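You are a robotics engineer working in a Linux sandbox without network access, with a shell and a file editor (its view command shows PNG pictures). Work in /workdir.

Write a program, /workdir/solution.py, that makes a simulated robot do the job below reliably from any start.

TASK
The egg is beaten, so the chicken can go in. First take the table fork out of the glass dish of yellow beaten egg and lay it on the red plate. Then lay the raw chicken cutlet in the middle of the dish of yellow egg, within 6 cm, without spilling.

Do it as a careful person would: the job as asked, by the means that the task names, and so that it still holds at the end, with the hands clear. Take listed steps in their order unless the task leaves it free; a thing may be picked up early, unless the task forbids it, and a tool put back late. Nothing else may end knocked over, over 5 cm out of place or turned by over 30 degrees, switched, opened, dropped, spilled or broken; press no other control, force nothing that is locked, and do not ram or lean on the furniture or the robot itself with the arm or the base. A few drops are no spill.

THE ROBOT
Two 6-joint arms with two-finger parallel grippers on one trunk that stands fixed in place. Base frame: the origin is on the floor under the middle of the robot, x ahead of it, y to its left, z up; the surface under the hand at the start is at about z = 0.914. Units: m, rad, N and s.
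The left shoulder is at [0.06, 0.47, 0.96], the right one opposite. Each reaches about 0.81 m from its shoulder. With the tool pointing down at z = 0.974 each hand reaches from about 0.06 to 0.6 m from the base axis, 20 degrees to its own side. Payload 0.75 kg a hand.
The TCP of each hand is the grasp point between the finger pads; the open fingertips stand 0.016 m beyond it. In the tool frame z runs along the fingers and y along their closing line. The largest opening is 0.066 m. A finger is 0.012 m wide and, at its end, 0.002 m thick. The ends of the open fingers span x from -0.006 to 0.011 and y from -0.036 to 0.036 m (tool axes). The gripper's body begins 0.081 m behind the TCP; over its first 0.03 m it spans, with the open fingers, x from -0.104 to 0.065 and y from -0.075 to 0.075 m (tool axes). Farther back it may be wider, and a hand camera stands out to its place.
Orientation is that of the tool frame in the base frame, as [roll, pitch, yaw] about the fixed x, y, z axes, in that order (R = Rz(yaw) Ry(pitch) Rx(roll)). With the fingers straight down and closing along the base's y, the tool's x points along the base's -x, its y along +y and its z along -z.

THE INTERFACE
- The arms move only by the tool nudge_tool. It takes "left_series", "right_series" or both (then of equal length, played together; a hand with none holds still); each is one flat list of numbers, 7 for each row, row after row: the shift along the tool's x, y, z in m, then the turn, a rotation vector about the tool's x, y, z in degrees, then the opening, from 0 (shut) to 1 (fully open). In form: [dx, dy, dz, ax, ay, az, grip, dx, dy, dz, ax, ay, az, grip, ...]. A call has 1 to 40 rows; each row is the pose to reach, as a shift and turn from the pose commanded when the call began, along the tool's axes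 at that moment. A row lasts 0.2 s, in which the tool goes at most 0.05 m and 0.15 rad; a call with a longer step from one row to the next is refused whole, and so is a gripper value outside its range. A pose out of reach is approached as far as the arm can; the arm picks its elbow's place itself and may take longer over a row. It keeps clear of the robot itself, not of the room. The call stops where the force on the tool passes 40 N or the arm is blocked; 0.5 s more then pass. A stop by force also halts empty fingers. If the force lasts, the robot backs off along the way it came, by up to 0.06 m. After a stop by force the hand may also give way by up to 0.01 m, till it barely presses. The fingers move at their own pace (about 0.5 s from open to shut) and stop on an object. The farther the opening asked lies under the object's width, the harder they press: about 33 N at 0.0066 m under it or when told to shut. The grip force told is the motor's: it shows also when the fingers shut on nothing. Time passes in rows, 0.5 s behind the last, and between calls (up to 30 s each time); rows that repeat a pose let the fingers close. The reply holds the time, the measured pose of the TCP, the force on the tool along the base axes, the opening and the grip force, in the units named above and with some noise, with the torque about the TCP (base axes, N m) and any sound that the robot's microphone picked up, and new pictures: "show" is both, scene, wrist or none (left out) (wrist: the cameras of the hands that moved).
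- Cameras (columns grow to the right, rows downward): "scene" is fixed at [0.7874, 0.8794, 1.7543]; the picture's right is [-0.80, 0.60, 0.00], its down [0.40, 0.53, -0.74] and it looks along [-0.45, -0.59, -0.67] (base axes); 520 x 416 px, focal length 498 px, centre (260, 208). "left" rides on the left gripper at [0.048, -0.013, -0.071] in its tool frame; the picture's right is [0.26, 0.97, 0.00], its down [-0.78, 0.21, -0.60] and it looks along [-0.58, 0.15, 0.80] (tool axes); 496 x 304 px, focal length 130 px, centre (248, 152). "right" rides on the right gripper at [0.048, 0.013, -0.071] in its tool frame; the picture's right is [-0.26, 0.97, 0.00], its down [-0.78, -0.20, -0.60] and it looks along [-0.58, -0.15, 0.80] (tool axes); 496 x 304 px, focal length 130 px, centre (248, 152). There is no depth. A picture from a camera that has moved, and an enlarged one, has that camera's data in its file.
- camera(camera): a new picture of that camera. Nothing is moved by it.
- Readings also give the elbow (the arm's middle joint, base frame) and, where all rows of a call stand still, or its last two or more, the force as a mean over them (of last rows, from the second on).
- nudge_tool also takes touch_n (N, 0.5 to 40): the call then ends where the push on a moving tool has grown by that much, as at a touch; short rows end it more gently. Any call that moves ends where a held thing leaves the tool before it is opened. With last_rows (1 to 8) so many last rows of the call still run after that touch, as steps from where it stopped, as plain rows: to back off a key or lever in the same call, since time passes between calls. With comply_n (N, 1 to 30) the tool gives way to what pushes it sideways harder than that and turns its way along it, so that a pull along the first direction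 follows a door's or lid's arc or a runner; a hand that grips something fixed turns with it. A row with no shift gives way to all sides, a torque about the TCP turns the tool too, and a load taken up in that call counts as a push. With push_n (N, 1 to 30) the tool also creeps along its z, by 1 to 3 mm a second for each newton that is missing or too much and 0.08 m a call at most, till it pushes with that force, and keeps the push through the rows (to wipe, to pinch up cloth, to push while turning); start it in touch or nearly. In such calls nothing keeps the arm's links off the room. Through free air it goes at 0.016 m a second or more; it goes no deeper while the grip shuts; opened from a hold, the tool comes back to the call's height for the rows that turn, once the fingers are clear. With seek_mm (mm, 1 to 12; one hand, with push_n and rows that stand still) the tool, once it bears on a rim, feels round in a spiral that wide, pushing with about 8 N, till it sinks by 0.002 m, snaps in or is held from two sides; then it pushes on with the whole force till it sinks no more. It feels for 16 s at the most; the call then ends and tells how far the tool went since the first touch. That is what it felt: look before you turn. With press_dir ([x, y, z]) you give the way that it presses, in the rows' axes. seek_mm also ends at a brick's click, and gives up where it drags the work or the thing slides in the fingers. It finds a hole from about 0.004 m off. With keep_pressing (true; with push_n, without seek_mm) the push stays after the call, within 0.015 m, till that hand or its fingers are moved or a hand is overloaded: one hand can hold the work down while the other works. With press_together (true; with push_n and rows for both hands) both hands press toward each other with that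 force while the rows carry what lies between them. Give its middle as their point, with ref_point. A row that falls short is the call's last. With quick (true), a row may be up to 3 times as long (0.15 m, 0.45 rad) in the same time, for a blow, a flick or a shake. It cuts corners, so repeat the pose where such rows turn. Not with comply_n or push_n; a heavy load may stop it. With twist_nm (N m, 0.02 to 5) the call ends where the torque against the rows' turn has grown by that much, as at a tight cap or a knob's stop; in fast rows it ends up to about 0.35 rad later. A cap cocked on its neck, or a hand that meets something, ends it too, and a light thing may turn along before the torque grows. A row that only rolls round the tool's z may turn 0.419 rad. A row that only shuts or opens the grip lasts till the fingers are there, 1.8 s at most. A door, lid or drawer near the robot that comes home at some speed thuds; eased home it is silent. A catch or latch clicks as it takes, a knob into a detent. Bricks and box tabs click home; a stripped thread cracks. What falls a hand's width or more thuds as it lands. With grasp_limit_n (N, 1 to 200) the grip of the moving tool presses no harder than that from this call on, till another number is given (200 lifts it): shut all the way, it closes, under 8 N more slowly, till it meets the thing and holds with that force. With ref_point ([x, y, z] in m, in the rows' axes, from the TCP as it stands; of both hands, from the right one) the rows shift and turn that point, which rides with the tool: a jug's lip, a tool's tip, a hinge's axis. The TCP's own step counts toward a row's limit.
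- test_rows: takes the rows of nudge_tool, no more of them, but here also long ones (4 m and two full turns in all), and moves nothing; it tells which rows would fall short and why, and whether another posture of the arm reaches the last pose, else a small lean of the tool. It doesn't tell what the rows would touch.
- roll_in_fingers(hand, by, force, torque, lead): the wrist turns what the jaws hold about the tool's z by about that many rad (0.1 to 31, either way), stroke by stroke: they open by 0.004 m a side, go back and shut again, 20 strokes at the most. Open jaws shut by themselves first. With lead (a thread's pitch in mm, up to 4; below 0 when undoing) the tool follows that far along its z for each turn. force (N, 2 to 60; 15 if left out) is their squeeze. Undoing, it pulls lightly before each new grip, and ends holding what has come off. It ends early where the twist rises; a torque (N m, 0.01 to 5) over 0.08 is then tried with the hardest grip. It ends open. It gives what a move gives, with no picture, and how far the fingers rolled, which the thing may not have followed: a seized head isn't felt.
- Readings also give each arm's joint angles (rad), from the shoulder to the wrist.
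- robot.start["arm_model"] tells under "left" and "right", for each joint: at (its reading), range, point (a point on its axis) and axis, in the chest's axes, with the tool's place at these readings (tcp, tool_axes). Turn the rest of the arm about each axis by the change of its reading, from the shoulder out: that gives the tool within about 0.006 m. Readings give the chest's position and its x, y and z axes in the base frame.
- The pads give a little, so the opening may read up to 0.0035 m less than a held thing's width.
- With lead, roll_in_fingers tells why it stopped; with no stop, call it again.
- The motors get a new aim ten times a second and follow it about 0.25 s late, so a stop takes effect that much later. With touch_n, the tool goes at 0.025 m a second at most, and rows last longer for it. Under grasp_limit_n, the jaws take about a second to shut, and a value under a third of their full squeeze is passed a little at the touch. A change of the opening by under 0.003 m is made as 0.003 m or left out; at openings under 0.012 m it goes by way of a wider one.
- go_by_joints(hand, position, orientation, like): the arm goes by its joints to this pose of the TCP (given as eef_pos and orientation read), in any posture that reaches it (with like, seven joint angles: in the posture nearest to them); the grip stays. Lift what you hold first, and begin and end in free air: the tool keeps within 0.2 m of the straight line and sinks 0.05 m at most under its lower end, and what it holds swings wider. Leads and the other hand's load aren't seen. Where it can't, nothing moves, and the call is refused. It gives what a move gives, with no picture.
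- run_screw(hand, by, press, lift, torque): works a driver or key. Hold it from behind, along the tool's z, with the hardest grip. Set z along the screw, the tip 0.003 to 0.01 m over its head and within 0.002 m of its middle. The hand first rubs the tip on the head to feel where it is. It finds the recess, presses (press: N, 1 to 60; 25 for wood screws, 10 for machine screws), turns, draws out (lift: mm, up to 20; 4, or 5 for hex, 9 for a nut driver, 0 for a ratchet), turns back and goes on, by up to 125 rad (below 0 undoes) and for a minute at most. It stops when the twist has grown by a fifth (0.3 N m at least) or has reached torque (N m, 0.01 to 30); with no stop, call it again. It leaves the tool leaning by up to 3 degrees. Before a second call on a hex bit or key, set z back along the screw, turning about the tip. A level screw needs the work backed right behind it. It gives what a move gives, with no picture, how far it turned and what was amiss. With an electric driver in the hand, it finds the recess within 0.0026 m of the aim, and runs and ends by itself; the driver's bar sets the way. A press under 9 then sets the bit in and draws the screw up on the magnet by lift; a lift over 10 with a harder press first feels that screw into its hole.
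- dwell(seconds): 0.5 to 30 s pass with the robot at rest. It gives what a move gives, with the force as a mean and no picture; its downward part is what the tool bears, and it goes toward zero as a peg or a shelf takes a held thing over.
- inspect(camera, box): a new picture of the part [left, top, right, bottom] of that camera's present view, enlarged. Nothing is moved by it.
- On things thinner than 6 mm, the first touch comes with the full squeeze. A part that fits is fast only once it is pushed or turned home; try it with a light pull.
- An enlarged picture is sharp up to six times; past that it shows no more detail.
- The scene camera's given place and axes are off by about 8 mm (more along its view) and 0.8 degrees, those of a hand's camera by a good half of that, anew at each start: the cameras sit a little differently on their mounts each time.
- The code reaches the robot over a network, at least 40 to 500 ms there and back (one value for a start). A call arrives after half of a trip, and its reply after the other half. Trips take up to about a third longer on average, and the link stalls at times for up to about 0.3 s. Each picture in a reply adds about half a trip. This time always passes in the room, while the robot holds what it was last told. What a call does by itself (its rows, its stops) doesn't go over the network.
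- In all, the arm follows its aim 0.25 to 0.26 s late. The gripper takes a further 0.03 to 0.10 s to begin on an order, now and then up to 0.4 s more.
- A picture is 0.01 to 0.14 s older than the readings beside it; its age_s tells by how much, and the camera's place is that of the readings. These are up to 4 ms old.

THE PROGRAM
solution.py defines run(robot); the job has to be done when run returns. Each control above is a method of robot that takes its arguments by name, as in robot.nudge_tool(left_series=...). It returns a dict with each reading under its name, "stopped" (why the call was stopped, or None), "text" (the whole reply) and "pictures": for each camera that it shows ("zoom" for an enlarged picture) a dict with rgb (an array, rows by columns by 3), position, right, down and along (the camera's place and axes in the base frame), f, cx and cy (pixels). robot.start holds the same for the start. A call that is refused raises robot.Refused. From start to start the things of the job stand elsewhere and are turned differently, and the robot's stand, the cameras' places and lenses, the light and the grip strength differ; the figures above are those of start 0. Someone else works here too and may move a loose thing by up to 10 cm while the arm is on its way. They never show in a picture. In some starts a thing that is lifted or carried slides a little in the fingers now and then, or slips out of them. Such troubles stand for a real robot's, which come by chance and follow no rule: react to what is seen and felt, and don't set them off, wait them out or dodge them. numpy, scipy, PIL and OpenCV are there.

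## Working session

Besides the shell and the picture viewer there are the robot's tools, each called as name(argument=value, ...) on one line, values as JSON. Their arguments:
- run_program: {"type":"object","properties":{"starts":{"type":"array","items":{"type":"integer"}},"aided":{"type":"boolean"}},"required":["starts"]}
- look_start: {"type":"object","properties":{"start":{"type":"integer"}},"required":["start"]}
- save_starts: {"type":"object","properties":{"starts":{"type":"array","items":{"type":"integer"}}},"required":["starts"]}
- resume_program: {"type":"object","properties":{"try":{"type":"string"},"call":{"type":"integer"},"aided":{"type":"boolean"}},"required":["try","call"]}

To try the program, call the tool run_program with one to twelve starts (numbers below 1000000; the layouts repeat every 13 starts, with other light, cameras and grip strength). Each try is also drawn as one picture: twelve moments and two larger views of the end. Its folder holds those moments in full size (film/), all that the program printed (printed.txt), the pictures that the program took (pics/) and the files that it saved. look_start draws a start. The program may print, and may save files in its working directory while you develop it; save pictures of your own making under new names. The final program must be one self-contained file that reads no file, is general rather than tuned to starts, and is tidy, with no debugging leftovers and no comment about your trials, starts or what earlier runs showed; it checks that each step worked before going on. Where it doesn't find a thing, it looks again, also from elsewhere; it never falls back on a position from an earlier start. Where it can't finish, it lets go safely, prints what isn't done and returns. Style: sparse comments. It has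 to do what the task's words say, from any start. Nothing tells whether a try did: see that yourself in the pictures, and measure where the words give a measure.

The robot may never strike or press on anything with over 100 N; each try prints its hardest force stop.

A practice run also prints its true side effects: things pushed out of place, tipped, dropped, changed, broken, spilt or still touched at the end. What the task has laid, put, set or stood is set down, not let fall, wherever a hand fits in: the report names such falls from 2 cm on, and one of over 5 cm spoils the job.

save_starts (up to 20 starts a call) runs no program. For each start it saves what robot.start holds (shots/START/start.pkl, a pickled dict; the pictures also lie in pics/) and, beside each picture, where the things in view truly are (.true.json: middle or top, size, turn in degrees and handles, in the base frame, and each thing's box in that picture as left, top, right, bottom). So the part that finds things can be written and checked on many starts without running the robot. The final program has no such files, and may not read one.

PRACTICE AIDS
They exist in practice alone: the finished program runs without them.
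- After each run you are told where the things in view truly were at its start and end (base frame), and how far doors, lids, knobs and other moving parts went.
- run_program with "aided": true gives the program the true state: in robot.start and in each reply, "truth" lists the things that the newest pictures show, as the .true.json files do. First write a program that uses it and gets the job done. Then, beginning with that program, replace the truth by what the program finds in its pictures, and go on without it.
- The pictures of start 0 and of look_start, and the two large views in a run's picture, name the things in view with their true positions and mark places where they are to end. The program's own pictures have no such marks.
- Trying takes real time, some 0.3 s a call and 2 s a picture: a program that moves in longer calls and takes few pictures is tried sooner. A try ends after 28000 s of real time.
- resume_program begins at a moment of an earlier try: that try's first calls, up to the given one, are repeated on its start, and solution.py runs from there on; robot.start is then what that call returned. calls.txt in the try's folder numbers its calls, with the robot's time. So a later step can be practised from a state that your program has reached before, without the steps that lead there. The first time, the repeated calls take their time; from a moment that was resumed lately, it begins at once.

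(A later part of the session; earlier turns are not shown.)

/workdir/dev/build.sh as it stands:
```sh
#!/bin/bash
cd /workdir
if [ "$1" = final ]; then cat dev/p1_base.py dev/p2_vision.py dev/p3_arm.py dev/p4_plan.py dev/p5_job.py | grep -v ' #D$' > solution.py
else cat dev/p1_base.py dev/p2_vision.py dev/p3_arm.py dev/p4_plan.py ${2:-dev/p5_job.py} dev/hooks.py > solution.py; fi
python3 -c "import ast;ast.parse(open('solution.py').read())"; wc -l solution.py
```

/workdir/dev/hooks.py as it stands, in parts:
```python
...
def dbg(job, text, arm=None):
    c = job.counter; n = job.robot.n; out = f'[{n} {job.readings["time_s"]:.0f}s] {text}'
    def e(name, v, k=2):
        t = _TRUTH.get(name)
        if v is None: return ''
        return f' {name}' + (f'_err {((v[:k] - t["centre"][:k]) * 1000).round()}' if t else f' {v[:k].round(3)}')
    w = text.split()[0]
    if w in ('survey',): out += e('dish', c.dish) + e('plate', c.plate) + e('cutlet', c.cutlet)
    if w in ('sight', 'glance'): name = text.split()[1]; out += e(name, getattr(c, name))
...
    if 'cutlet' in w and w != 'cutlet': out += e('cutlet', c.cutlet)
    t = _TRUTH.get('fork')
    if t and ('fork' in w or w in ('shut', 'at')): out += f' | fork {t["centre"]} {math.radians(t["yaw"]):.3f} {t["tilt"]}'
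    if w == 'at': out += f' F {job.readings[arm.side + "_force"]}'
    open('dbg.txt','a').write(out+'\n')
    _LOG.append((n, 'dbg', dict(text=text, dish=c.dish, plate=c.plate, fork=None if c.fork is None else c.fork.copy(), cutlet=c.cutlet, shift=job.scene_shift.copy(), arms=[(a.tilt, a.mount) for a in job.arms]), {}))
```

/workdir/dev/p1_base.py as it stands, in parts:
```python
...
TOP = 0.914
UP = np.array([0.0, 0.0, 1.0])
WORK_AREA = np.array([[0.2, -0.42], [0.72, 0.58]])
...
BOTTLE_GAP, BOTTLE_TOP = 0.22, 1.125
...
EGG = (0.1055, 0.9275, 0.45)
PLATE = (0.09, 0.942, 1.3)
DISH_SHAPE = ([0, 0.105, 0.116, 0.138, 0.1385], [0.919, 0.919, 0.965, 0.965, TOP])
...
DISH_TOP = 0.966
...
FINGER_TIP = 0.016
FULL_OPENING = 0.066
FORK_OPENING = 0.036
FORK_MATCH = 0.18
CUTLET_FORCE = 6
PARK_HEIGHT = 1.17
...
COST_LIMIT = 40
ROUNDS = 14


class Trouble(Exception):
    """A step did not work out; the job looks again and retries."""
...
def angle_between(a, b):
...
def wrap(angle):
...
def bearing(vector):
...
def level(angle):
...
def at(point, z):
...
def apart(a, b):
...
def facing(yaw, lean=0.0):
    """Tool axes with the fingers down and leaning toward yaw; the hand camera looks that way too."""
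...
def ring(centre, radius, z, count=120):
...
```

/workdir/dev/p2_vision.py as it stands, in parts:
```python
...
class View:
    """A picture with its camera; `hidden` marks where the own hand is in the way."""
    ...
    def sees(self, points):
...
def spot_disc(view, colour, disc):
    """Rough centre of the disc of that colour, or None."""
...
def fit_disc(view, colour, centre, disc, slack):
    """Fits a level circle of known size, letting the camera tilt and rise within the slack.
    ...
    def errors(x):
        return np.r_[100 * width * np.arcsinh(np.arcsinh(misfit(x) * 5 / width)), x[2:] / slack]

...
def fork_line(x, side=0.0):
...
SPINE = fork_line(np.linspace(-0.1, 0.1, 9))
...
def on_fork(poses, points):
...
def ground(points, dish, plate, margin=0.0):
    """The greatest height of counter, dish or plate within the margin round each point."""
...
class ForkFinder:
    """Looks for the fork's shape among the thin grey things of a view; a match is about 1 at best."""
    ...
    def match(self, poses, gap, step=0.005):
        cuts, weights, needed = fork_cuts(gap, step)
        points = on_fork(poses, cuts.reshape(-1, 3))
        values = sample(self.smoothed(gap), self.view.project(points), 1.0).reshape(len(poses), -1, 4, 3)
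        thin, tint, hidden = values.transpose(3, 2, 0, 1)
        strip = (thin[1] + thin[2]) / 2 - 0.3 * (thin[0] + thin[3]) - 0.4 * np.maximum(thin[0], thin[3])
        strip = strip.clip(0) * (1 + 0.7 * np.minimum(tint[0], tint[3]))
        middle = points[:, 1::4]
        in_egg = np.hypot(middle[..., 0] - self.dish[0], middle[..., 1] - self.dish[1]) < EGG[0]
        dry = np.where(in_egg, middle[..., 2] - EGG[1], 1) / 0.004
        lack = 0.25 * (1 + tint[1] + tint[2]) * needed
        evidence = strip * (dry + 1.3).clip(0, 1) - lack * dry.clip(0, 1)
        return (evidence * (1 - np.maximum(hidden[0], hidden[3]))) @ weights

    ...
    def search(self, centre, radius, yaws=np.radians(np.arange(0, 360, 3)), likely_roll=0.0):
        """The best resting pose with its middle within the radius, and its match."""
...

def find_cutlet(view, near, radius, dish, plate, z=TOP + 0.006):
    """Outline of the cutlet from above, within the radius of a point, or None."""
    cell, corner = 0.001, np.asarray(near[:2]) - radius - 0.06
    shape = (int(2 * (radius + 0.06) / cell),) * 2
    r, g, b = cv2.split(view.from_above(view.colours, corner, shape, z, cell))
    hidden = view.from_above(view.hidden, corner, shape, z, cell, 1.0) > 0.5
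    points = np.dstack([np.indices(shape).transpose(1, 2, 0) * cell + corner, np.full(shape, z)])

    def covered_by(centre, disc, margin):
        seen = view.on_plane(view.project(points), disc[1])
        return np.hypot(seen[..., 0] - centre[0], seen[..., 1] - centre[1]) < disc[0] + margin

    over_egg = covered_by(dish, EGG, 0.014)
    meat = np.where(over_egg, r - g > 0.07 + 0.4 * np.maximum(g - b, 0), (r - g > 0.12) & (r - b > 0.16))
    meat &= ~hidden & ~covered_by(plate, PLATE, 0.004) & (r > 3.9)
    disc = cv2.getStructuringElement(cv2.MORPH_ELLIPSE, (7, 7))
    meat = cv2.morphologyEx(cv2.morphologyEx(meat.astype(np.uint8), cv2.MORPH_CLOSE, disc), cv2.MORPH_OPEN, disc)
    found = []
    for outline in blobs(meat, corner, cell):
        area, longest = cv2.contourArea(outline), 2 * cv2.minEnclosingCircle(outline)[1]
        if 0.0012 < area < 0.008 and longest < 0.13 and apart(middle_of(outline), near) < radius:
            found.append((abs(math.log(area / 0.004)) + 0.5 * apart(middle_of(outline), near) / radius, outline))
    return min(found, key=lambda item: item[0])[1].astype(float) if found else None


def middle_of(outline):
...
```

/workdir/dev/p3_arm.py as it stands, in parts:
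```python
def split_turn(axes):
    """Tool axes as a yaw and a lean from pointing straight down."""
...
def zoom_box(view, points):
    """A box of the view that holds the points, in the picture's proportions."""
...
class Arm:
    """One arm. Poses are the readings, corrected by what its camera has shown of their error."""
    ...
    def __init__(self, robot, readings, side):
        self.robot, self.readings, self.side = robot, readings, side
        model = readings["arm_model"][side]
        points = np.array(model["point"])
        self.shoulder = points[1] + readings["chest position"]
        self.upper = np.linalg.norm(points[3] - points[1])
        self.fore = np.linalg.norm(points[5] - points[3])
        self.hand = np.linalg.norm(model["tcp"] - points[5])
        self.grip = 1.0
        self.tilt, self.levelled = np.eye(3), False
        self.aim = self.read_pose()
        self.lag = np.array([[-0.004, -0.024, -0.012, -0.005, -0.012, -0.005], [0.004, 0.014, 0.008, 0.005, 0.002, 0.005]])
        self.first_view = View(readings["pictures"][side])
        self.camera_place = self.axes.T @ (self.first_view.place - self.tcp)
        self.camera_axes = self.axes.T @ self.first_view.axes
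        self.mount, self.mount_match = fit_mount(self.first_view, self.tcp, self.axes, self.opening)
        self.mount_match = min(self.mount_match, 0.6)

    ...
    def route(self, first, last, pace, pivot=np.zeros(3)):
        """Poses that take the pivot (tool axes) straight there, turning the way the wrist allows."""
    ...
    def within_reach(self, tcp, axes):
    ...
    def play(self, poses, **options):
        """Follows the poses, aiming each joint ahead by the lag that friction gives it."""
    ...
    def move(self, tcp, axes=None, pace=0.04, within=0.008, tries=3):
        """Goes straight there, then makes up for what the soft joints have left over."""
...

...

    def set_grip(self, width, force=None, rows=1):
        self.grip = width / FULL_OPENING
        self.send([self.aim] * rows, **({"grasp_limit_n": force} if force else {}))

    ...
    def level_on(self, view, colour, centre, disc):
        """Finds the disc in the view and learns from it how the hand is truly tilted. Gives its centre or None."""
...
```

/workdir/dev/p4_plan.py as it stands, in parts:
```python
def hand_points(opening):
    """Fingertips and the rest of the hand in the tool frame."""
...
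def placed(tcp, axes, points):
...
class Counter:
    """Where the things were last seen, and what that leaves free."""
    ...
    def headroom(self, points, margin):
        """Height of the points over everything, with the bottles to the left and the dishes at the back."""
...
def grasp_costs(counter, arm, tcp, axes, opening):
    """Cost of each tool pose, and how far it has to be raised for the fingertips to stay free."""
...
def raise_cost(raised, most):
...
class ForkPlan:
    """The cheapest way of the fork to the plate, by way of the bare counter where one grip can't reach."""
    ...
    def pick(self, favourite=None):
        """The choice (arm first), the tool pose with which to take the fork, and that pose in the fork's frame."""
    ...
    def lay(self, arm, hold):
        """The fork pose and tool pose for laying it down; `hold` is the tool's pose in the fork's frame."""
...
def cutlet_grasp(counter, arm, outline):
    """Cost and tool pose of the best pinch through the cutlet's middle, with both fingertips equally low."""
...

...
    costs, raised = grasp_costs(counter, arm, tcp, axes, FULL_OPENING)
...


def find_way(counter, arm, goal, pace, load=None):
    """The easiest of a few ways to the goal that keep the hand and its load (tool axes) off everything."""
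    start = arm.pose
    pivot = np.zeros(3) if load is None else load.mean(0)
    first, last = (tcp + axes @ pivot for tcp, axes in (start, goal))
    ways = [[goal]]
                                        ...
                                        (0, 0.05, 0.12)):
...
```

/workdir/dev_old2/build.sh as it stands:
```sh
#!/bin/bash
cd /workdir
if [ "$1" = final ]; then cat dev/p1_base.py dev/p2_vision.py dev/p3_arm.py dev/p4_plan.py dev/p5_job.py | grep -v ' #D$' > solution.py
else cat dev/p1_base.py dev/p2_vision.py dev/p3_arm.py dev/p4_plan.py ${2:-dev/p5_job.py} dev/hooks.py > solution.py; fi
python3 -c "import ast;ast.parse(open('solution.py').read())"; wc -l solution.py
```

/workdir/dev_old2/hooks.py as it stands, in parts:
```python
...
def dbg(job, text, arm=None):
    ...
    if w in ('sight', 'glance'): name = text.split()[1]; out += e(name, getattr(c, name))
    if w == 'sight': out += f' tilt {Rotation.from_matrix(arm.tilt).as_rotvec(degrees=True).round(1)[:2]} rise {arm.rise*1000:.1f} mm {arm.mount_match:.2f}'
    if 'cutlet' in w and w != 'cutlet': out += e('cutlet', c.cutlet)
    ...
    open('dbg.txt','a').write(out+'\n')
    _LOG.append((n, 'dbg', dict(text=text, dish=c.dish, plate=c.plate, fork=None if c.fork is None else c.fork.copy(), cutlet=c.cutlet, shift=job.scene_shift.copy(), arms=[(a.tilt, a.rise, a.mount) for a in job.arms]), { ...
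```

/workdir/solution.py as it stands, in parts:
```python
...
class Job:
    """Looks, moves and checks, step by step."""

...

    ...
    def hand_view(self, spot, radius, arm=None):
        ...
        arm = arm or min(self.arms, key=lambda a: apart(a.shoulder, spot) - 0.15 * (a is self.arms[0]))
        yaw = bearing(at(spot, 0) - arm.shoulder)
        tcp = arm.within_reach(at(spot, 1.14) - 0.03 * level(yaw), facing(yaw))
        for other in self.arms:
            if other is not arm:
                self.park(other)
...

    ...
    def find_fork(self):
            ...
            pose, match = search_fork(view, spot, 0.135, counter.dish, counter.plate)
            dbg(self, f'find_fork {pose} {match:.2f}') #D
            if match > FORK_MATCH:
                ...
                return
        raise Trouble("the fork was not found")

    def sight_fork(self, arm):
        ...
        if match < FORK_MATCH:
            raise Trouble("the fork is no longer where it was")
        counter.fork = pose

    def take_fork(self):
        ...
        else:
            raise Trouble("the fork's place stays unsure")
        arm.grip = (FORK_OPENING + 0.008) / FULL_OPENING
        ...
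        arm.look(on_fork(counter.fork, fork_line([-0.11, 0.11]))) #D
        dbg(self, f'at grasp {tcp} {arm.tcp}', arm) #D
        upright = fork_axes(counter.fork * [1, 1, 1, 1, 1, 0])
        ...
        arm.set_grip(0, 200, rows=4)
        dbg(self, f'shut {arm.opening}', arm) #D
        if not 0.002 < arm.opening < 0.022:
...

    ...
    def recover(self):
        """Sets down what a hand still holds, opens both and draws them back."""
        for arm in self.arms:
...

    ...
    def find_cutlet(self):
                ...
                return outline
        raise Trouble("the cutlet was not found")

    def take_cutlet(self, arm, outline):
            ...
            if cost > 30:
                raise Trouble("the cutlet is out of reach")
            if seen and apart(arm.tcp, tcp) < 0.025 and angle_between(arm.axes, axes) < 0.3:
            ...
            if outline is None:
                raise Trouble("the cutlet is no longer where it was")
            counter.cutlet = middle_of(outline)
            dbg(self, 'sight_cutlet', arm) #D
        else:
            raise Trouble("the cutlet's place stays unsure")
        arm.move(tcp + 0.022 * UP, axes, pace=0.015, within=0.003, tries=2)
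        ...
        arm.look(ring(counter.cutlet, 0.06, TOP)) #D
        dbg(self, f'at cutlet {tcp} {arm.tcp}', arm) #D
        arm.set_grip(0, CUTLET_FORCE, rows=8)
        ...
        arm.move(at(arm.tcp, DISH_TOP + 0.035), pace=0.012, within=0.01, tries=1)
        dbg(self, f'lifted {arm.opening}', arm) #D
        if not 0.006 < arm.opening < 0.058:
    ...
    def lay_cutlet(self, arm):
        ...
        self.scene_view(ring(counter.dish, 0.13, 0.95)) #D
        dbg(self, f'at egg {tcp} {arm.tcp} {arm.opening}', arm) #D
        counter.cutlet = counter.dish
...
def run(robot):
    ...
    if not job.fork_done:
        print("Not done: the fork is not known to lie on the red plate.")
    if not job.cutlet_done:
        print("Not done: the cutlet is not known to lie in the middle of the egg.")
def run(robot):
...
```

```bash
cd /workdir/dev && cat > p5_job.py <<'E'
class Job:
    """Looks, moves and checks, step by step."""

    SWEEP = [np.array([x, y]) for y in (0.08, 0.27, -0.11, 0.46, -0.3) for x in (0.36, 0.55)]

    def __init__(self, robot):
        self.robot, self.readings = robot, dict(robot.start)
        self.scene, self.scene_shift = View(robot.start["pictures"]["scene"]), np.zeros(3)
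        self.arms = [Arm(robot, self.readings, side) for side in ("left", "right")]
        self.counter = Counter()
        self.load = {}
        self.troubles = self.misses = 0
        self.cutlet_laid = False

    def park(self, spared=None):
        for arm in self.arms:
            home = at(arm.shoulder + [0.17, 0, 0], PARK_HEIGHT)
            if arm is not spared and np.linalg.norm(arm.tcp - home) > 0.04:
                above = arm.within_reach(at(arm.tcp, PARK_HEIGHT), arm.axes), arm.axes
                arm.play(arm.route(arm.pose, above, 0.048) + arm.route(above, (home, facing(0)), 0.048))

    def travel(self, arm, tcp, axes, pace=0.04):
        self.park(arm)
        arm.play(find_way(self.counter, arm, (tcp, axes), pace, self.load.get(arm)))
        arm.move(tcp, axes, within=0.012, tries=1)

    def scene_view(self, spot, radius):
        box = zoom_box(self.scene, ring(spot, radius, 0.95) - self.scene_shift)
        view = View(self.robot.inspect(camera="scene", box=box)["pictures"]["zoom"])
        view.place = view.pivot = view.place + self.scene_shift
        return view

    def free_scene_view(self, spot, radius):
        self.park()
        return self.scene_view(spot, radius)

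    def hand_view(self, spot, radius, arm=None):
        """A view from above, by the hand that gets there best unless one is named."""
        arm = arm or min(self.arms, key=lambda a: apart(a.shoulder, spot) - 0.15 * (a is self.arms[0]))
        axes = facing(bearing(at(spot, 0) - arm.shoulder))
        tcp = arm.within_reach(at(spot, 1.14 if spot[1] < 0.4 else PARK_HEIGHT) - 0.03 * axes[:, 0] * -1, axes)
        self.park(arm)
        above = at(arm.tcp, max(arm.tcp[2], tcp[2])), arm.axes
        arm.play(arm.route(arm.pose, above, 0.048) + arm.route(above, (tcp, axes), 0.048))
        return arm.look(ring(spot, radius, 0.94))

    def viewpoints(self, *likely):
        """Spots with a way to view each: the likely ones first, then the whole counter."""
        cameras = [self.free_scene_view, self.hand_view][::-1 if self.troubles % 3 == 2 else 1]
        for spots in ([spot for spot in likely if spot is not None], self.SWEEP):
            for camera, spot in itertools.product(cameras, spots):
                yield spot[:2], camera

    def sight(self, view, name, reach=0.14):
        """Finds the dish or the plate in a view, also where it has been moved to within the reach."""
        colour, disc = (view.yellow, EGG) if name == "dish" else (view.red, PLATE)
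        known = getattr(self.counter, name)
        for guess in (known, spot_disc(view, colour, disc)):
            if guess is None or known is not None and apart(guess, known) > reach:
                continue
            if view.arm:
                centre = view.arm.level_on(view, colour, guess, disc)
            else:
                fit = fit_disc(view, colour, guess, disc, [0.001, 0.001, 0.002 if self.scene_shift.any() else 0.012])
                centre = fit and fit[0]
            if centre is not None:
                setattr(self.counter, name, centre)
                dbg(self, f'sight {name} True', view.arm) #D
                return True
        dbg(self, f'sight {name} False', view.arm) #D
        return False

    def sight_near(self, view, spot, reach):
        for name in ("dish", "plate"):
            if apart(getattr(self.counter, name), spot) < reach:
                self.sight(view, name)

    def sight_past_load(self, arm, name):
        """Finds the dish or the plate under a hand that carries something; else the scene camera does."""
        centre = getattr(self.counter, name)
        if not self.sight(arm.look(ring(centre, 0.18, 0.935)), name):
            self.sight(self.scene_view(centre, 0.25), name)

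    def survey(self):
        """Finds the dish and the plate anew, and the cutlet if it shows."""
        counter, missing = self.counter, ["dish", "plate"]
        for spot, camera in self.viewpoints(WORK_AREA.mean(0)):
            view = camera(spot, 0.45)
            missing = [name for name in missing if not self.sight(view, name, 0.14 if view.arm else 1)]
            if not missing:
                counter.left_end = min(counter.left_end, counter.dish[1] + BOTTLE_GAP)
                outline = find_cutlet(view, spot, 0.5, counter.dish, counter.plate)
                if outline is not None:
                    counter.cutlet = middle_of(outline)
                dbg(self, 'survey') #D
                return
        raise Trouble(f"the {missing[0]} was not found")

    def line_up(self):
        """Learns how the left hand truly stands, and brings the scene camera in line with it."""
        counter = self.counter
        close = self.hand_view(counter.dish, 0.17, self.arms[0])
        far = self.scene_view(counter.dish, 0.2)
        from_afar = counter.dish if self.sight(far, "dish") else None
        if not self.sight(close, "dish"):
            raise Trouble("the hand's camera did not find the dish")
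        if from_afar is not None:
            self.scene_shift = far.place - self.scene.place + at(counter.dish - from_afar, 0)
        self.sight(self.scene_view(counter.plate, 0.2), "plate")

    def find_fork(self):
        counter = self.counter
        roll = 0.0 if counter.fork is None else counter.fork[5]
        for spot, camera in self.viewpoints(counter.fork, counter.dish):
            for _ in range(2):
                view = camera(spot, 0.22)
                self.sight_near(view, spot, 0.18)
                finder = ForkFinder(view, counter.dish, counter.plate, ring(spot, 0.05, 0.95, 4))
                pose, match = finder.search(spot, 0.135, likely_roll=roll)
                dbg(self, f'find_fork {pose} {match:.2f}', view.arm) #D
                if match < FORK_MATCH:
                    break
                if apart(pose, spot) < 0.115:
                    counter.fork = pose
                    return
                spot = pose[:2]
        raise Trouble("the fork was not found")

    def sight_fork(self, arm):
        """Finds the fork again from close by, where the hand may hide a part of it."""
        counter, fork = self.counter, self.counter.fork
        view = arm.look(np.vstack([on_fork(fork, fork_line([-0.11, 0.11], side)) for side in (-4, 4)]))
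        self.sight_near(view, fork, 0.15)
        finder = ForkFinder(view, counter.dish, counter.plate, on_fork(fork, SPINE))
        yaws = fork[3] + np.add.outer([0, math.pi], np.arange(-0.3, 0.3, 0.04)).ravel()
        pose, match = finder.search(fork, 0.04, yaws, fork[5])
        dbg(self, f'sight_fork {pose} {match:.2f} seen {view.sees(on_fork(pose, SPINE)).mean():.2f}', arm) #D
        if match < 0.03 + 0.25 * view.sees(on_fork(pose, SPINE)).mean():
            raise Trouble("the fork is no longer where it was")
        counter.fork = pose

    def take_fork(self):
        """Gives the arm that holds the fork, and the tool's pose in the fork's frame."""
        counter, choice, arm = self.counter, None, None
        for _ in range(5):
            plan = ForkPlan(counter, self.arms) #D
            choice, (tcp, axes), hold = ForkPlan(counter, self.arms).pick(choice)
            plan.pick(choice) #D
            dbg(self, f'plan {choice[0]} {plan.total:.1f} s {plan.spots[choice[2]]:.3f} beta {math.degrees(math.asin(plan.axes[choice[2]][0,2])):.0f} flip {choice[2]%2} side {math.degrees(plan.SIDE_LEANS[choice[1]]):.0f} raised {plan.raised:.3f}') #D
            if arm is self.arms[choice[0]] and apart(arm.tcp, tcp) < 0.025 and angle_between(arm.axes, axes) < 0.25:
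                break
            arm = self.arms[choice[0]]
            if not arm.levelled:
                self.sight(self.hand_view(counter.plate, 0.13, arm), "plate")
            self.travel(arm, tcp + HOVER * UP, axes)
            self.sight_fork(arm)
        else:
            raise Trouble("the fork's place stays unsure")
        arm.grip = (FORK_OPENING + 0.008) / FULL_OPENING
        arm.descend(tcp - 0.003 * (self.misses % 3) * UP, axes)
        arm.look(on_fork(counter.fork, fork_line([-0.11, 0.11]))) #D
        dbg(self, f'at grasp {tcp} {arm.tcp}', arm) #D
        arm.set_grip(0, 200, rows=4)
        dbg(self, f'shut {arm.opening}', arm) #D
        self.pick_up(arm, (SPINE - hold[0]) @ hold[1], "fork", 0.002, 0.027)
        return arm, hold

    def pick_up(self, arm, points, name, least, most):
        """Lifts what the shut fingers hold (points in tool axes) over the dish's rim; its width has to fit."""
        if least < arm.opening < most:
            self.load[arm] = points
            lowest = placed(*arm.pose, points)[:, 2].min()
            arm.move(arm.tcp + max(DISH_TOP + 0.02 - lowest, 0.03) * UP, pace=0.015, within=0.01, tries=1)
            dbg(self, f'lifted {arm.opening}', arm) #D
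        if not least < arm.opening < most:
            self.misses += 1
            raise Trouble(f"the fingers missed the {name}")

    def lay_fork(self, arm, hold):
        counter = self.counter
        for look in range(5):
            plan = ForkPlan(counter, self.arms) #D
            pose, (tcp, axes) = ForkPlan(counter, self.arms).lay(arm, hold)
            plan.lay(arm, hold) #D
            dbg(self, f'lay {pose} {plan.total:.1f} raised {plan.raised:.3f}') #D
            if look and apart(arm.tcp, tcp) < 0.04 and angle_between(arm.axes, axes) < 0.3:
                break
            self.travel(arm, tcp + HOVER * UP, axes, pace=0.03)
            self.sight_past_load(arm, "plate")
        arm.descend(tcp, axes)
        self.scene_view(pose, 0.13) #D
        dbg(self, f'at lay {tcp} {arm.tcp} {arm.opening}', arm) #D
        self.let_go(arm, FORK_OPENING)

    def let_go(self, arm, width):
        """Opens the fingers gently and rises; notes where to look for what they held."""
        if arm in self.load:
            spot = placed(*arm.pose, self.load.pop(arm)).mean(0)[:2]
            if self.counter.fork_laid:
                self.counter.cutlet = spot
            else:
                self.counter.fork[:2] = spot
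        for share in (0.25, 0.6, 1.0):
            arm.set_grip(arm.opening + share * max(width - arm.opening, 0))
        arm.move(arm.tcp + 0.07 * UP, pace=0.02, within=0.02, tries=1)
        arm.grip = 1.0

    def find_cutlet(self):
        counter = self.counter
        for spot, camera in self.viewpoints(counter.cutlet, counter.dish):
            view = camera(spot, 0.2)
            self.sight_near(view, spot, 0.12)
            outline = find_cutlet(view, spot, 0.15, counter.dish, counter.plate)
            if outline is not None:
                counter.cutlet = middle_of(outline)
                dbg(self, 'find_cutlet', view.arm) #D
                return outline
        raise Trouble("the cutlet was not found")

    def take_cutlet(self, outline):
        """Gives the arm that holds the cutlet: the one nearer the dish, unless only the other can take it."""
        counter, arm = self.counter, None
        for _ in range(5):
            options = [(*cutlet_grasp(counter, each, outline), each) for each in self.arms]
            cost, (tcp, axes), chosen = min(options, key=lambda option: option[0] + 0.4 * COST_LIMIT * (
                option[2] is not min(self.arms, key=lambda each: apart(each.shoulder, counter.dish))))
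            dbg(self, f'cutlet plan {chosen.side} {cost:.1f} {np.degrees(np.r_[split_turn(axes)])}') #D
            if cost > COST_LIMIT:
                raise Trouble("the cutlet is out of reach")
            if arm is chosen and apart(arm.tcp, tcp) < 0.025 and angle_between(arm.axes, axes) < 0.3:
                break
            arm = chosen
            if not arm.levelled:
                self.sight(self.hand_view(counter.plate, 0.13, arm), "plate")
            self.travel(arm, tcp + HOVER * UP, axes)
            view = arm.look(ring(counter.cutlet, 0.08, TOP))
            outline = find_cutlet(view, counter.cutlet, 0.04, counter.dish, counter.plate)
            if outline is None:
                raise Trouble("the cutlet is no longer where it was")
            counter.cutlet = middle_of(outline)
            dbg(self, 'sight_cutlet', arm) #D
        else:
            raise Trouble("the cutlet's place stays unsure")
        arm.descend(tcp - 0.002 * (self.misses % 3) * UP, axes)
        arm.look(ring(counter.cutlet, 0.06, TOP)) #D
        dbg(self, f'at cutlet {tcp} {arm.tcp}', arm) #D
        arm.set_grip(0, CUTLET_FORCE, rows=8)
        underside = ring(counter.cutlet, 0.045, counter.ground(tcp) - 0.003, 8)
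        self.pick_up(arm, (underside - arm.tcp) @ arm.axes, "cutlet", 0.006, 0.06)
        return arm

    def lay_cutlet(self, arm):
        counter = self.counter
        for look in range(5):
            spot, (tcp, axes) = cutlet_place(counter, self.arms, arm)
            if look and apart(arm.tcp, tcp) < 0.03:
                break
            self.travel(arm, at(tcp, tcp[2] + DISH_TOP + 0.04 - spot[2]), axes, pace=0.03)
            self.sight_past_load(arm, "dish")
        arm.descend(tcp, axes)
        self.scene_view(spot, 0.13) #D
        dbg(self, f'at egg {tcp} {arm.tcp} {arm.opening}', arm) #D
        self.let_go(arm, FULL_OPENING)

    def recover(self):
        """Sets down what a hand still holds, opens both and draws them back."""
        for arm in self.arms:
            if arm in self.load and arm.opening > 0.002:
                points = np.vstack([self.load[arm], hand_points(arm.opening)[0]])
                drop = self.counter.headroom(placed(*arm.pose, points), 0.003)
                with contextlib.suppress(Trouble):
                    arm.move(arm.tcp - max(drop - 0.003, 0) * UP, pace=0.012, within=0.004, tries=1)
            if arm.grip < 1:
                self.let_go(arm, FULL_OPENING)
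        self.park()

    def step(self):
        """Looks how things stand and works at the first thing that is not done."""
        counter = self.counter
        self.survey()
        if not self.arms[0].levelled:
            self.line_up()
        self.find_fork()
        counter.fork_laid = apart(counter.fork, counter.plate) < 0.06
        if not counter.fork_laid:
            self.lay_fork(*self.take_fork())
            return
        outline = self.find_cutlet()
        self.cutlet_laid = apart(counter.cutlet, counter.dish) < 0.04
        if not self.cutlet_laid:
            self.lay_cutlet(self.take_cutlet(outline))


def run(robot):
    job = Job(robot)
    for _ in range(ROUNDS):
        try:
            job.step()
        except (Trouble, robot.Refused) as trouble:
            print(f"Looking again: {trouble}")
            dbg(job, f'TROUBLE {trouble}') #D
            job.troubles += 1
            with contextlib.suppress(Trouble, robot.Refused):
                job.recover()
        if job.counter.fork_laid and job.cutlet_laid:
            break
    with contextlib.suppress(Trouble, robot.Refused):
        job.recover()
    if not job.counter.fork_laid:
        print("Not done: the fork is not known to lie on the red plate.")
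    if not job.cutlet_laid:
        print("Not done: the cutlet is not known to lie in the middle of the egg.")
E
python3 - <<'E'
s=open('p5_job.py').read()
s=s.replace('''        axes = facing(bearing(at(spot, 0) - arm.shoulder))
        tcp = arm.within_reach(at(spot, 1.14 if spot[1] < 0.4 else PARK_HEIGHT) - 0.03 * axes[:, 0] * -1, axes)
''','''        yaw = bearing(at(spot, 0) - arm.shoulder)
        axes = facing(yaw)
        tcp = arm.within_reach(at(spot, 1.14 if spot[1] < 0.4 else PARK_HEIGHT) - 0.03 * level(yaw), axes)
''')
open('p5_job.py','w').write(s)
s=open('p1_base.py').read()
s=s.replace('COST_LIMIT = 40\n','HOVER = 0.045\nCOST_LIMIT = 40\nROUNDS = 14\n')
open('p1_base.py','w').write(s)
s=open('p3_arm.py').read()
s=s.replace('''    def set_grip(self''','''    def descend(self, tcp, axes):
        self.move(tcp + 0.02 * UP, axes, pace=0.015, within=0.003, tries=2)
        self.move(tcp, axes, pace=0.007, within=0.0025, tries=1)

    def set_grip(self''')
open('p3_arm.py','w').write(s)
s=open('p4_plan.py').read()
s=s.replace('''def find_way(''','''def cutlet_place(counter, arms, arm):
    """Where the fingertips set the cutlet down, and the tool pose: in the egg, or else where the other arm reaches."""
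    yaw, lean = split_turn(arm.axes)[0], math.acos(min(-arm.axes[2, 2], 1))
    spots = [at(counter.dish, DISH_SHAPE[1][0] + 0.004)]
    spots += [spot for spot in np.array(list(itertools.product(np.arange(0.36, 0.5, 0.02), np.arange(-0.1, 0.14, 0.02),
                                                               [TOP + 0.002])))
              if counter.headroom(ring(spot, 0.06, TOP), 0.02) >= 0]
    options = []
    for spot, swing, tip in itertools.product(spots, (-0.9, -0.45, 0, 0.45, 0.9), np.linspace(0, 0.7, 5)):
        axes = facing(bearing(spot - arm.shoulder) + swing, tip)
        cost = 4 * (tip - min(lean, 0.35)) ** 2 + 0.15 * wrap(split_turn(axes)[0] - yaw) ** 2
        if spot is not spots[0]:
            cost += 10 + 30 * max(apart(spot, each.shoulder) for each in arms)
        options.append((cost, spot, spot - axes[:, 2] * FINGER_TIP + 0.012 * tip * UP, axes))
    liking, spots, tcp, axes = (np.array(part) for part in zip(*options))
    costs, raised = grasp_costs(counter, arm, tcp, axes, FULL_OPENING)
    best = (costs + raise_cost(raised, 0.01) + liking).argmin()
    return spots[best], (tcp[best] + raised[best] * UP, axes[best])


def find_way(''')
open('p4_plan.py','w').write(s)
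s=open('p2_vision.py').read()
s=s.replace('SPOKE=0.5\nEDGE,FLANK,BASE,STAIN=0.17,0.7,0.25,0.5\n','')
s=s.replace('SPOKE * width / 0.005','100 * width').replace('EDGE ** 2','0.029').replace('FLANK *','0.7 *').replace('(BASE + STAIN * (tint[1] + tint[2]) / 2) * needed','0.25 * (1 + tint[1] + tint[2]) * needed')
open('p2_vision.py','w').write(s)
s=open('hooks.py').read()
s=s.replace("    if w == 'sight': out += f' tilt {Rotation.from_matrix(arm.tilt).as_rotvec(degrees=True).round(1)[:2]} rise {arm.rise*1000:.1f} mm {arm.mount_match:.2f}'",
"    if w == 'sight': out += f' {arm.side} tilt {Rotation.from_matrix(arm.tilt).as_rotvec(degrees=True).round(1)[:2]} mm {arm.mount_match:.2f}' if arm else ' scene'")
s=s.replace("arms=[(a.tilt, a.rise, a.mount)","arms=[(a.tilt, a.mount)")
open('hooks.py','w').write(s)
E
grep -n "def find_cutlet" -A 8 p2_vision.py
```

```text
323:def find_cutlet(view, near, radius, dish, plate, z=TOP + 0.006):
324-    """Outline of the cutlet from above, within the radius of a point, or None."""
325-    cell, corner = 0.001, np.asarray(near[:2]) - radius - 0.06
326-    shape = (int(2 * (radius + 0.06) / cell),) * 2
327-    r, g, b = cv2.split(view.from_above(view.colours, corner, shape, z, cell))
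328-    hidden = view.from_above(view.hidden, corner, shape, z, cell, 1.0) > 0.5
329-    points = np.dstack([np.indices(shape).transpose(1, 2, 0) * cell + corner, np.full(shape, z)])
330-
331-    def covered_by(centre, disc, margin):
```

```bash
cd /workdir/dev && python3 - <<'E'
s=open('p2_vision.py').read()
s=s.replace('''def find_cutlet(view, near, radius, dish, plate, z=TOP + 0.006):
    """Outline of the cutlet from above, within the radius of a point, or None."""
    cell, corner = 0.001, np.asarray(near[:2]) - radius - 0.06
''','''def find_cutlet(view, near, radius, dish, plate):
    """Outline of the cutlet from above, within the radius of a point, or None."""
    cell, corner = 0.001, np.asarray(near[:2]) - radius - 0.06
    z = EGG[1] + 0.002 if apart(near, dish) < EGG[0] else TOP + 0.006
''')
open('p2_vision.py','w').write(s)
E
./build.sh
```

```text
1236 solution.py
```

run_program(starts=[7,11,3], aided=true)

```text
start 7: the program ran to its end; ended at 169 s after 91 calls; force stops 0; side effects: none; picture: runs/012_start7/film.png
truly, at the start (base frame, m): table fork middle [0.354, 0.284, 0.963], turned 49.0 degrees; red side plate middle [0.539, -0.006, 0.928], turned 97.0 degrees; chicken cutlet middle [0.357, 0.05, 0.921]; egg pie dish middle [0.442, 0.319, 0.94], turned 83.0 degrees; nozzle cap middle [0.395, 0.66, 1.041], turned -80.0 degrees; oil squeeze bottle middle [0.336, 0.652, 1.0], turned -80.0 degrees; vinegar squeeze bottle middle [0.395, 0.66, 0.972], turned -80.0 degrees; cayenne jar lid middle [0.559, 0.616, 1.014], turned -38.0 degrees; cayenne pepper jar middle [0.559, 0.616, 0.966], turned -38.0 degrees; lid middle [0.354, 0.726, 1.109], turned -90.0 degrees; olive oil bottle middle [0.354, 0.726, 1.015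], turned -90.0 degrees
truly, at the end (base frame, m): table fork middle [0.522, 0.017, 0.936], turned -53.0 degrees; red side plate middle [0.539, -0.006, 0.928], turned 97.0 degrees; chicken cutlet middle [0.444, 0.316, 0.927]; egg pie dish middle [0.442, 0.319, 0.94], turned 83.0 degrees; nozzle cap middle [0.336, 0.652, 1.096], turned -80.0 degrees; oil squeeze bottle middle [0.336, 0.652, 1.0], turned -80.0 degrees; nozzle cap middle [0.395, 0.66, 1.041], turned -80.0 degrees; lid middle [0.354, 0.726, 1.109], turned -90.0 degrees; vinegar squeeze bottle middle [0.395, 0.66, 0.972], turned -80.0 degrees; olive oil bottle middle [0.354, 0.726, 1.015], turned -90.0 degrees; cayenne jar lid middle [0.559, 0.616, 1.014], turned -38.0 degrees; cayenne pepper jar middle [0.559, 0.616, 0.966], turned -38.0 degrees
Looking again: the left arm was stopped: stopped in row 8 (left hand): the held thing left the tool; the commanded pose is now the measured one
Looking again: the left arm was stopped: stopped in row 4 (left hand): the held thing left the tool; the commanded pose is now the measured one

start 11: the program ran to its end; ended at 112 s after 55 calls; force stops 0; side effects: table fork was let fall 2 cm into its place; picture: runs/012_start11/film.png
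truly, at the start (base frame, m): table fork middle [0.495, 0.185, 0.963], turned -173.0 degrees; red side plate middle [0.503, -0.162, 0.928], turned 11.0 degrees; chicken cutlet middle [0.357, -0.05, 0.921]; egg pie dish middle [0.406, 0.217, 0.94], turned -139.0 degrees; nozzle cap middle [0.336, 0.552, 1.096], turned -80.0 degrees; oil squeeze bottle middle [0.336, 0.552, 1.0], turned -80.0 degrees; vinegar squeeze bottle middle [0.395, 0.56, 0.972], turned -80.0 degrees; cayenne jar lid middle [0.559, 0.516, 1.014], turned -38.0 degrees; lid middle [0.354, 0.626, 1.109], turned -90.0 degrees; cayenne pepper jar middle [0.559, 0.516, 0.966], turned -38.0 degrees
truly, at the end (base frame, m): table fork middle [0.477, -0.118, 0.944], turned -67.0 degrees; red side plate middle [0.503, -0.162, 0.928], turned 11.0 degrees; chicken cutlet middle [0.407, 0.215, 0.926]; egg pie dish middle [0.406, 0.217, 0.94], turned -139.0 degrees; nozzle cap middle [0.336, 0.552, 1.096], turned -80.0 degrees; lid middle [0.354, 0.626, 1.109], turned -90.0 degrees; oil squeeze bottle middle [0.336, 0.552, 1.0], turned -80.0 degrees; olive oil bottle middle [0.354, 0.626, 1.015], turned -90.0 degrees; vinegar squeeze bottle middle [0.395, 0.56, 0.972], turned -80.0 degrees; cayenne jar lid middle [0.559, 0.516, 1.014], turned -38.0 degrees; cayenne pepper jar middle [0.559, 0.516, 0.966], turned -38.0 degrees
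truly, parts that move: utensil unit top drawer slides from 0 (shut) to 460 (open) mm: 0 at the start, 0 to 0 on the way, 0 at the end; dish cupboard left door turns from 0 (shut) to 105 (open) degrees: 0 at the start, 0 to 0 on the way, 0 at the end

start 3: the program ran to its end; ended at 97 s after 52 calls; force stops 0; side effects: none; picture: runs/012_start3/film.png
truly, at the start (base frame, m): table fork middle [0.39, 0.37, 0.963], turned -53.0 degrees; red side plate middle [0.511, -0.052, 0.928], turned -22.0 degrees; chicken cutlet middle [0.357, 0.0, 0.921]; egg pie dish middle [0.406, 0.277, 0.94], turned -19.0 degrees; nozzle cap middle [0.336, 0.602, 1.096], turned -80.0 degrees; nozzle cap middle [0.395, 0.61, 1.041], turned -80.0 degrees; oil squeeze bottle middle [0.336, 0.602, 1.0], turned -80.0 degrees; cayenne jar lid middle [0.56, 0.566, 1.014], turned -38.0 degrees; vinegar squeeze bottle middle [0.395, 0.61, 0.972], turned -80.0 degrees; cayenne pepper jar middle [0.56, 0.566, 0.966], turned -38.0 degrees; olive oil bottle middle [0.354, 0.676, 1.015], turned -90.0 degrees
truly, at the end (base frame, m): table fork middle [0.481, -0.017, 0.943], turned -54.0 degrees; red side plate middle [0.511, -0.052, 0.928], turned -22.0 degrees; chicken cutlet middle [0.413, 0.272, 0.926]; egg pie dish middle [0.406, 0.277, 0.94], turned -19.0 degrees; nozzle cap middle [0.336, 0.602, 1.096], turned -80.0 degrees; oil squeeze bottle middle [0.336, 0.602, 1.0], turned -80.0 degrees; nozzle cap middle [0.395, 0.61, 1.041], turned -80.0 degrees; olive oil bottle middle [0.354, 0.676, 1.015], turned -90.0 degrees; vinegar squeeze bottle middle [0.395, 0.61, 0.972], turned -80.0 degrees; cayenne jar lid middle [0.56, 0.566, 1.014], turned -38.0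 degrees; cayenne pepper jar middle [0.56, 0.566, 0.966], turned -38.0 degrees
```

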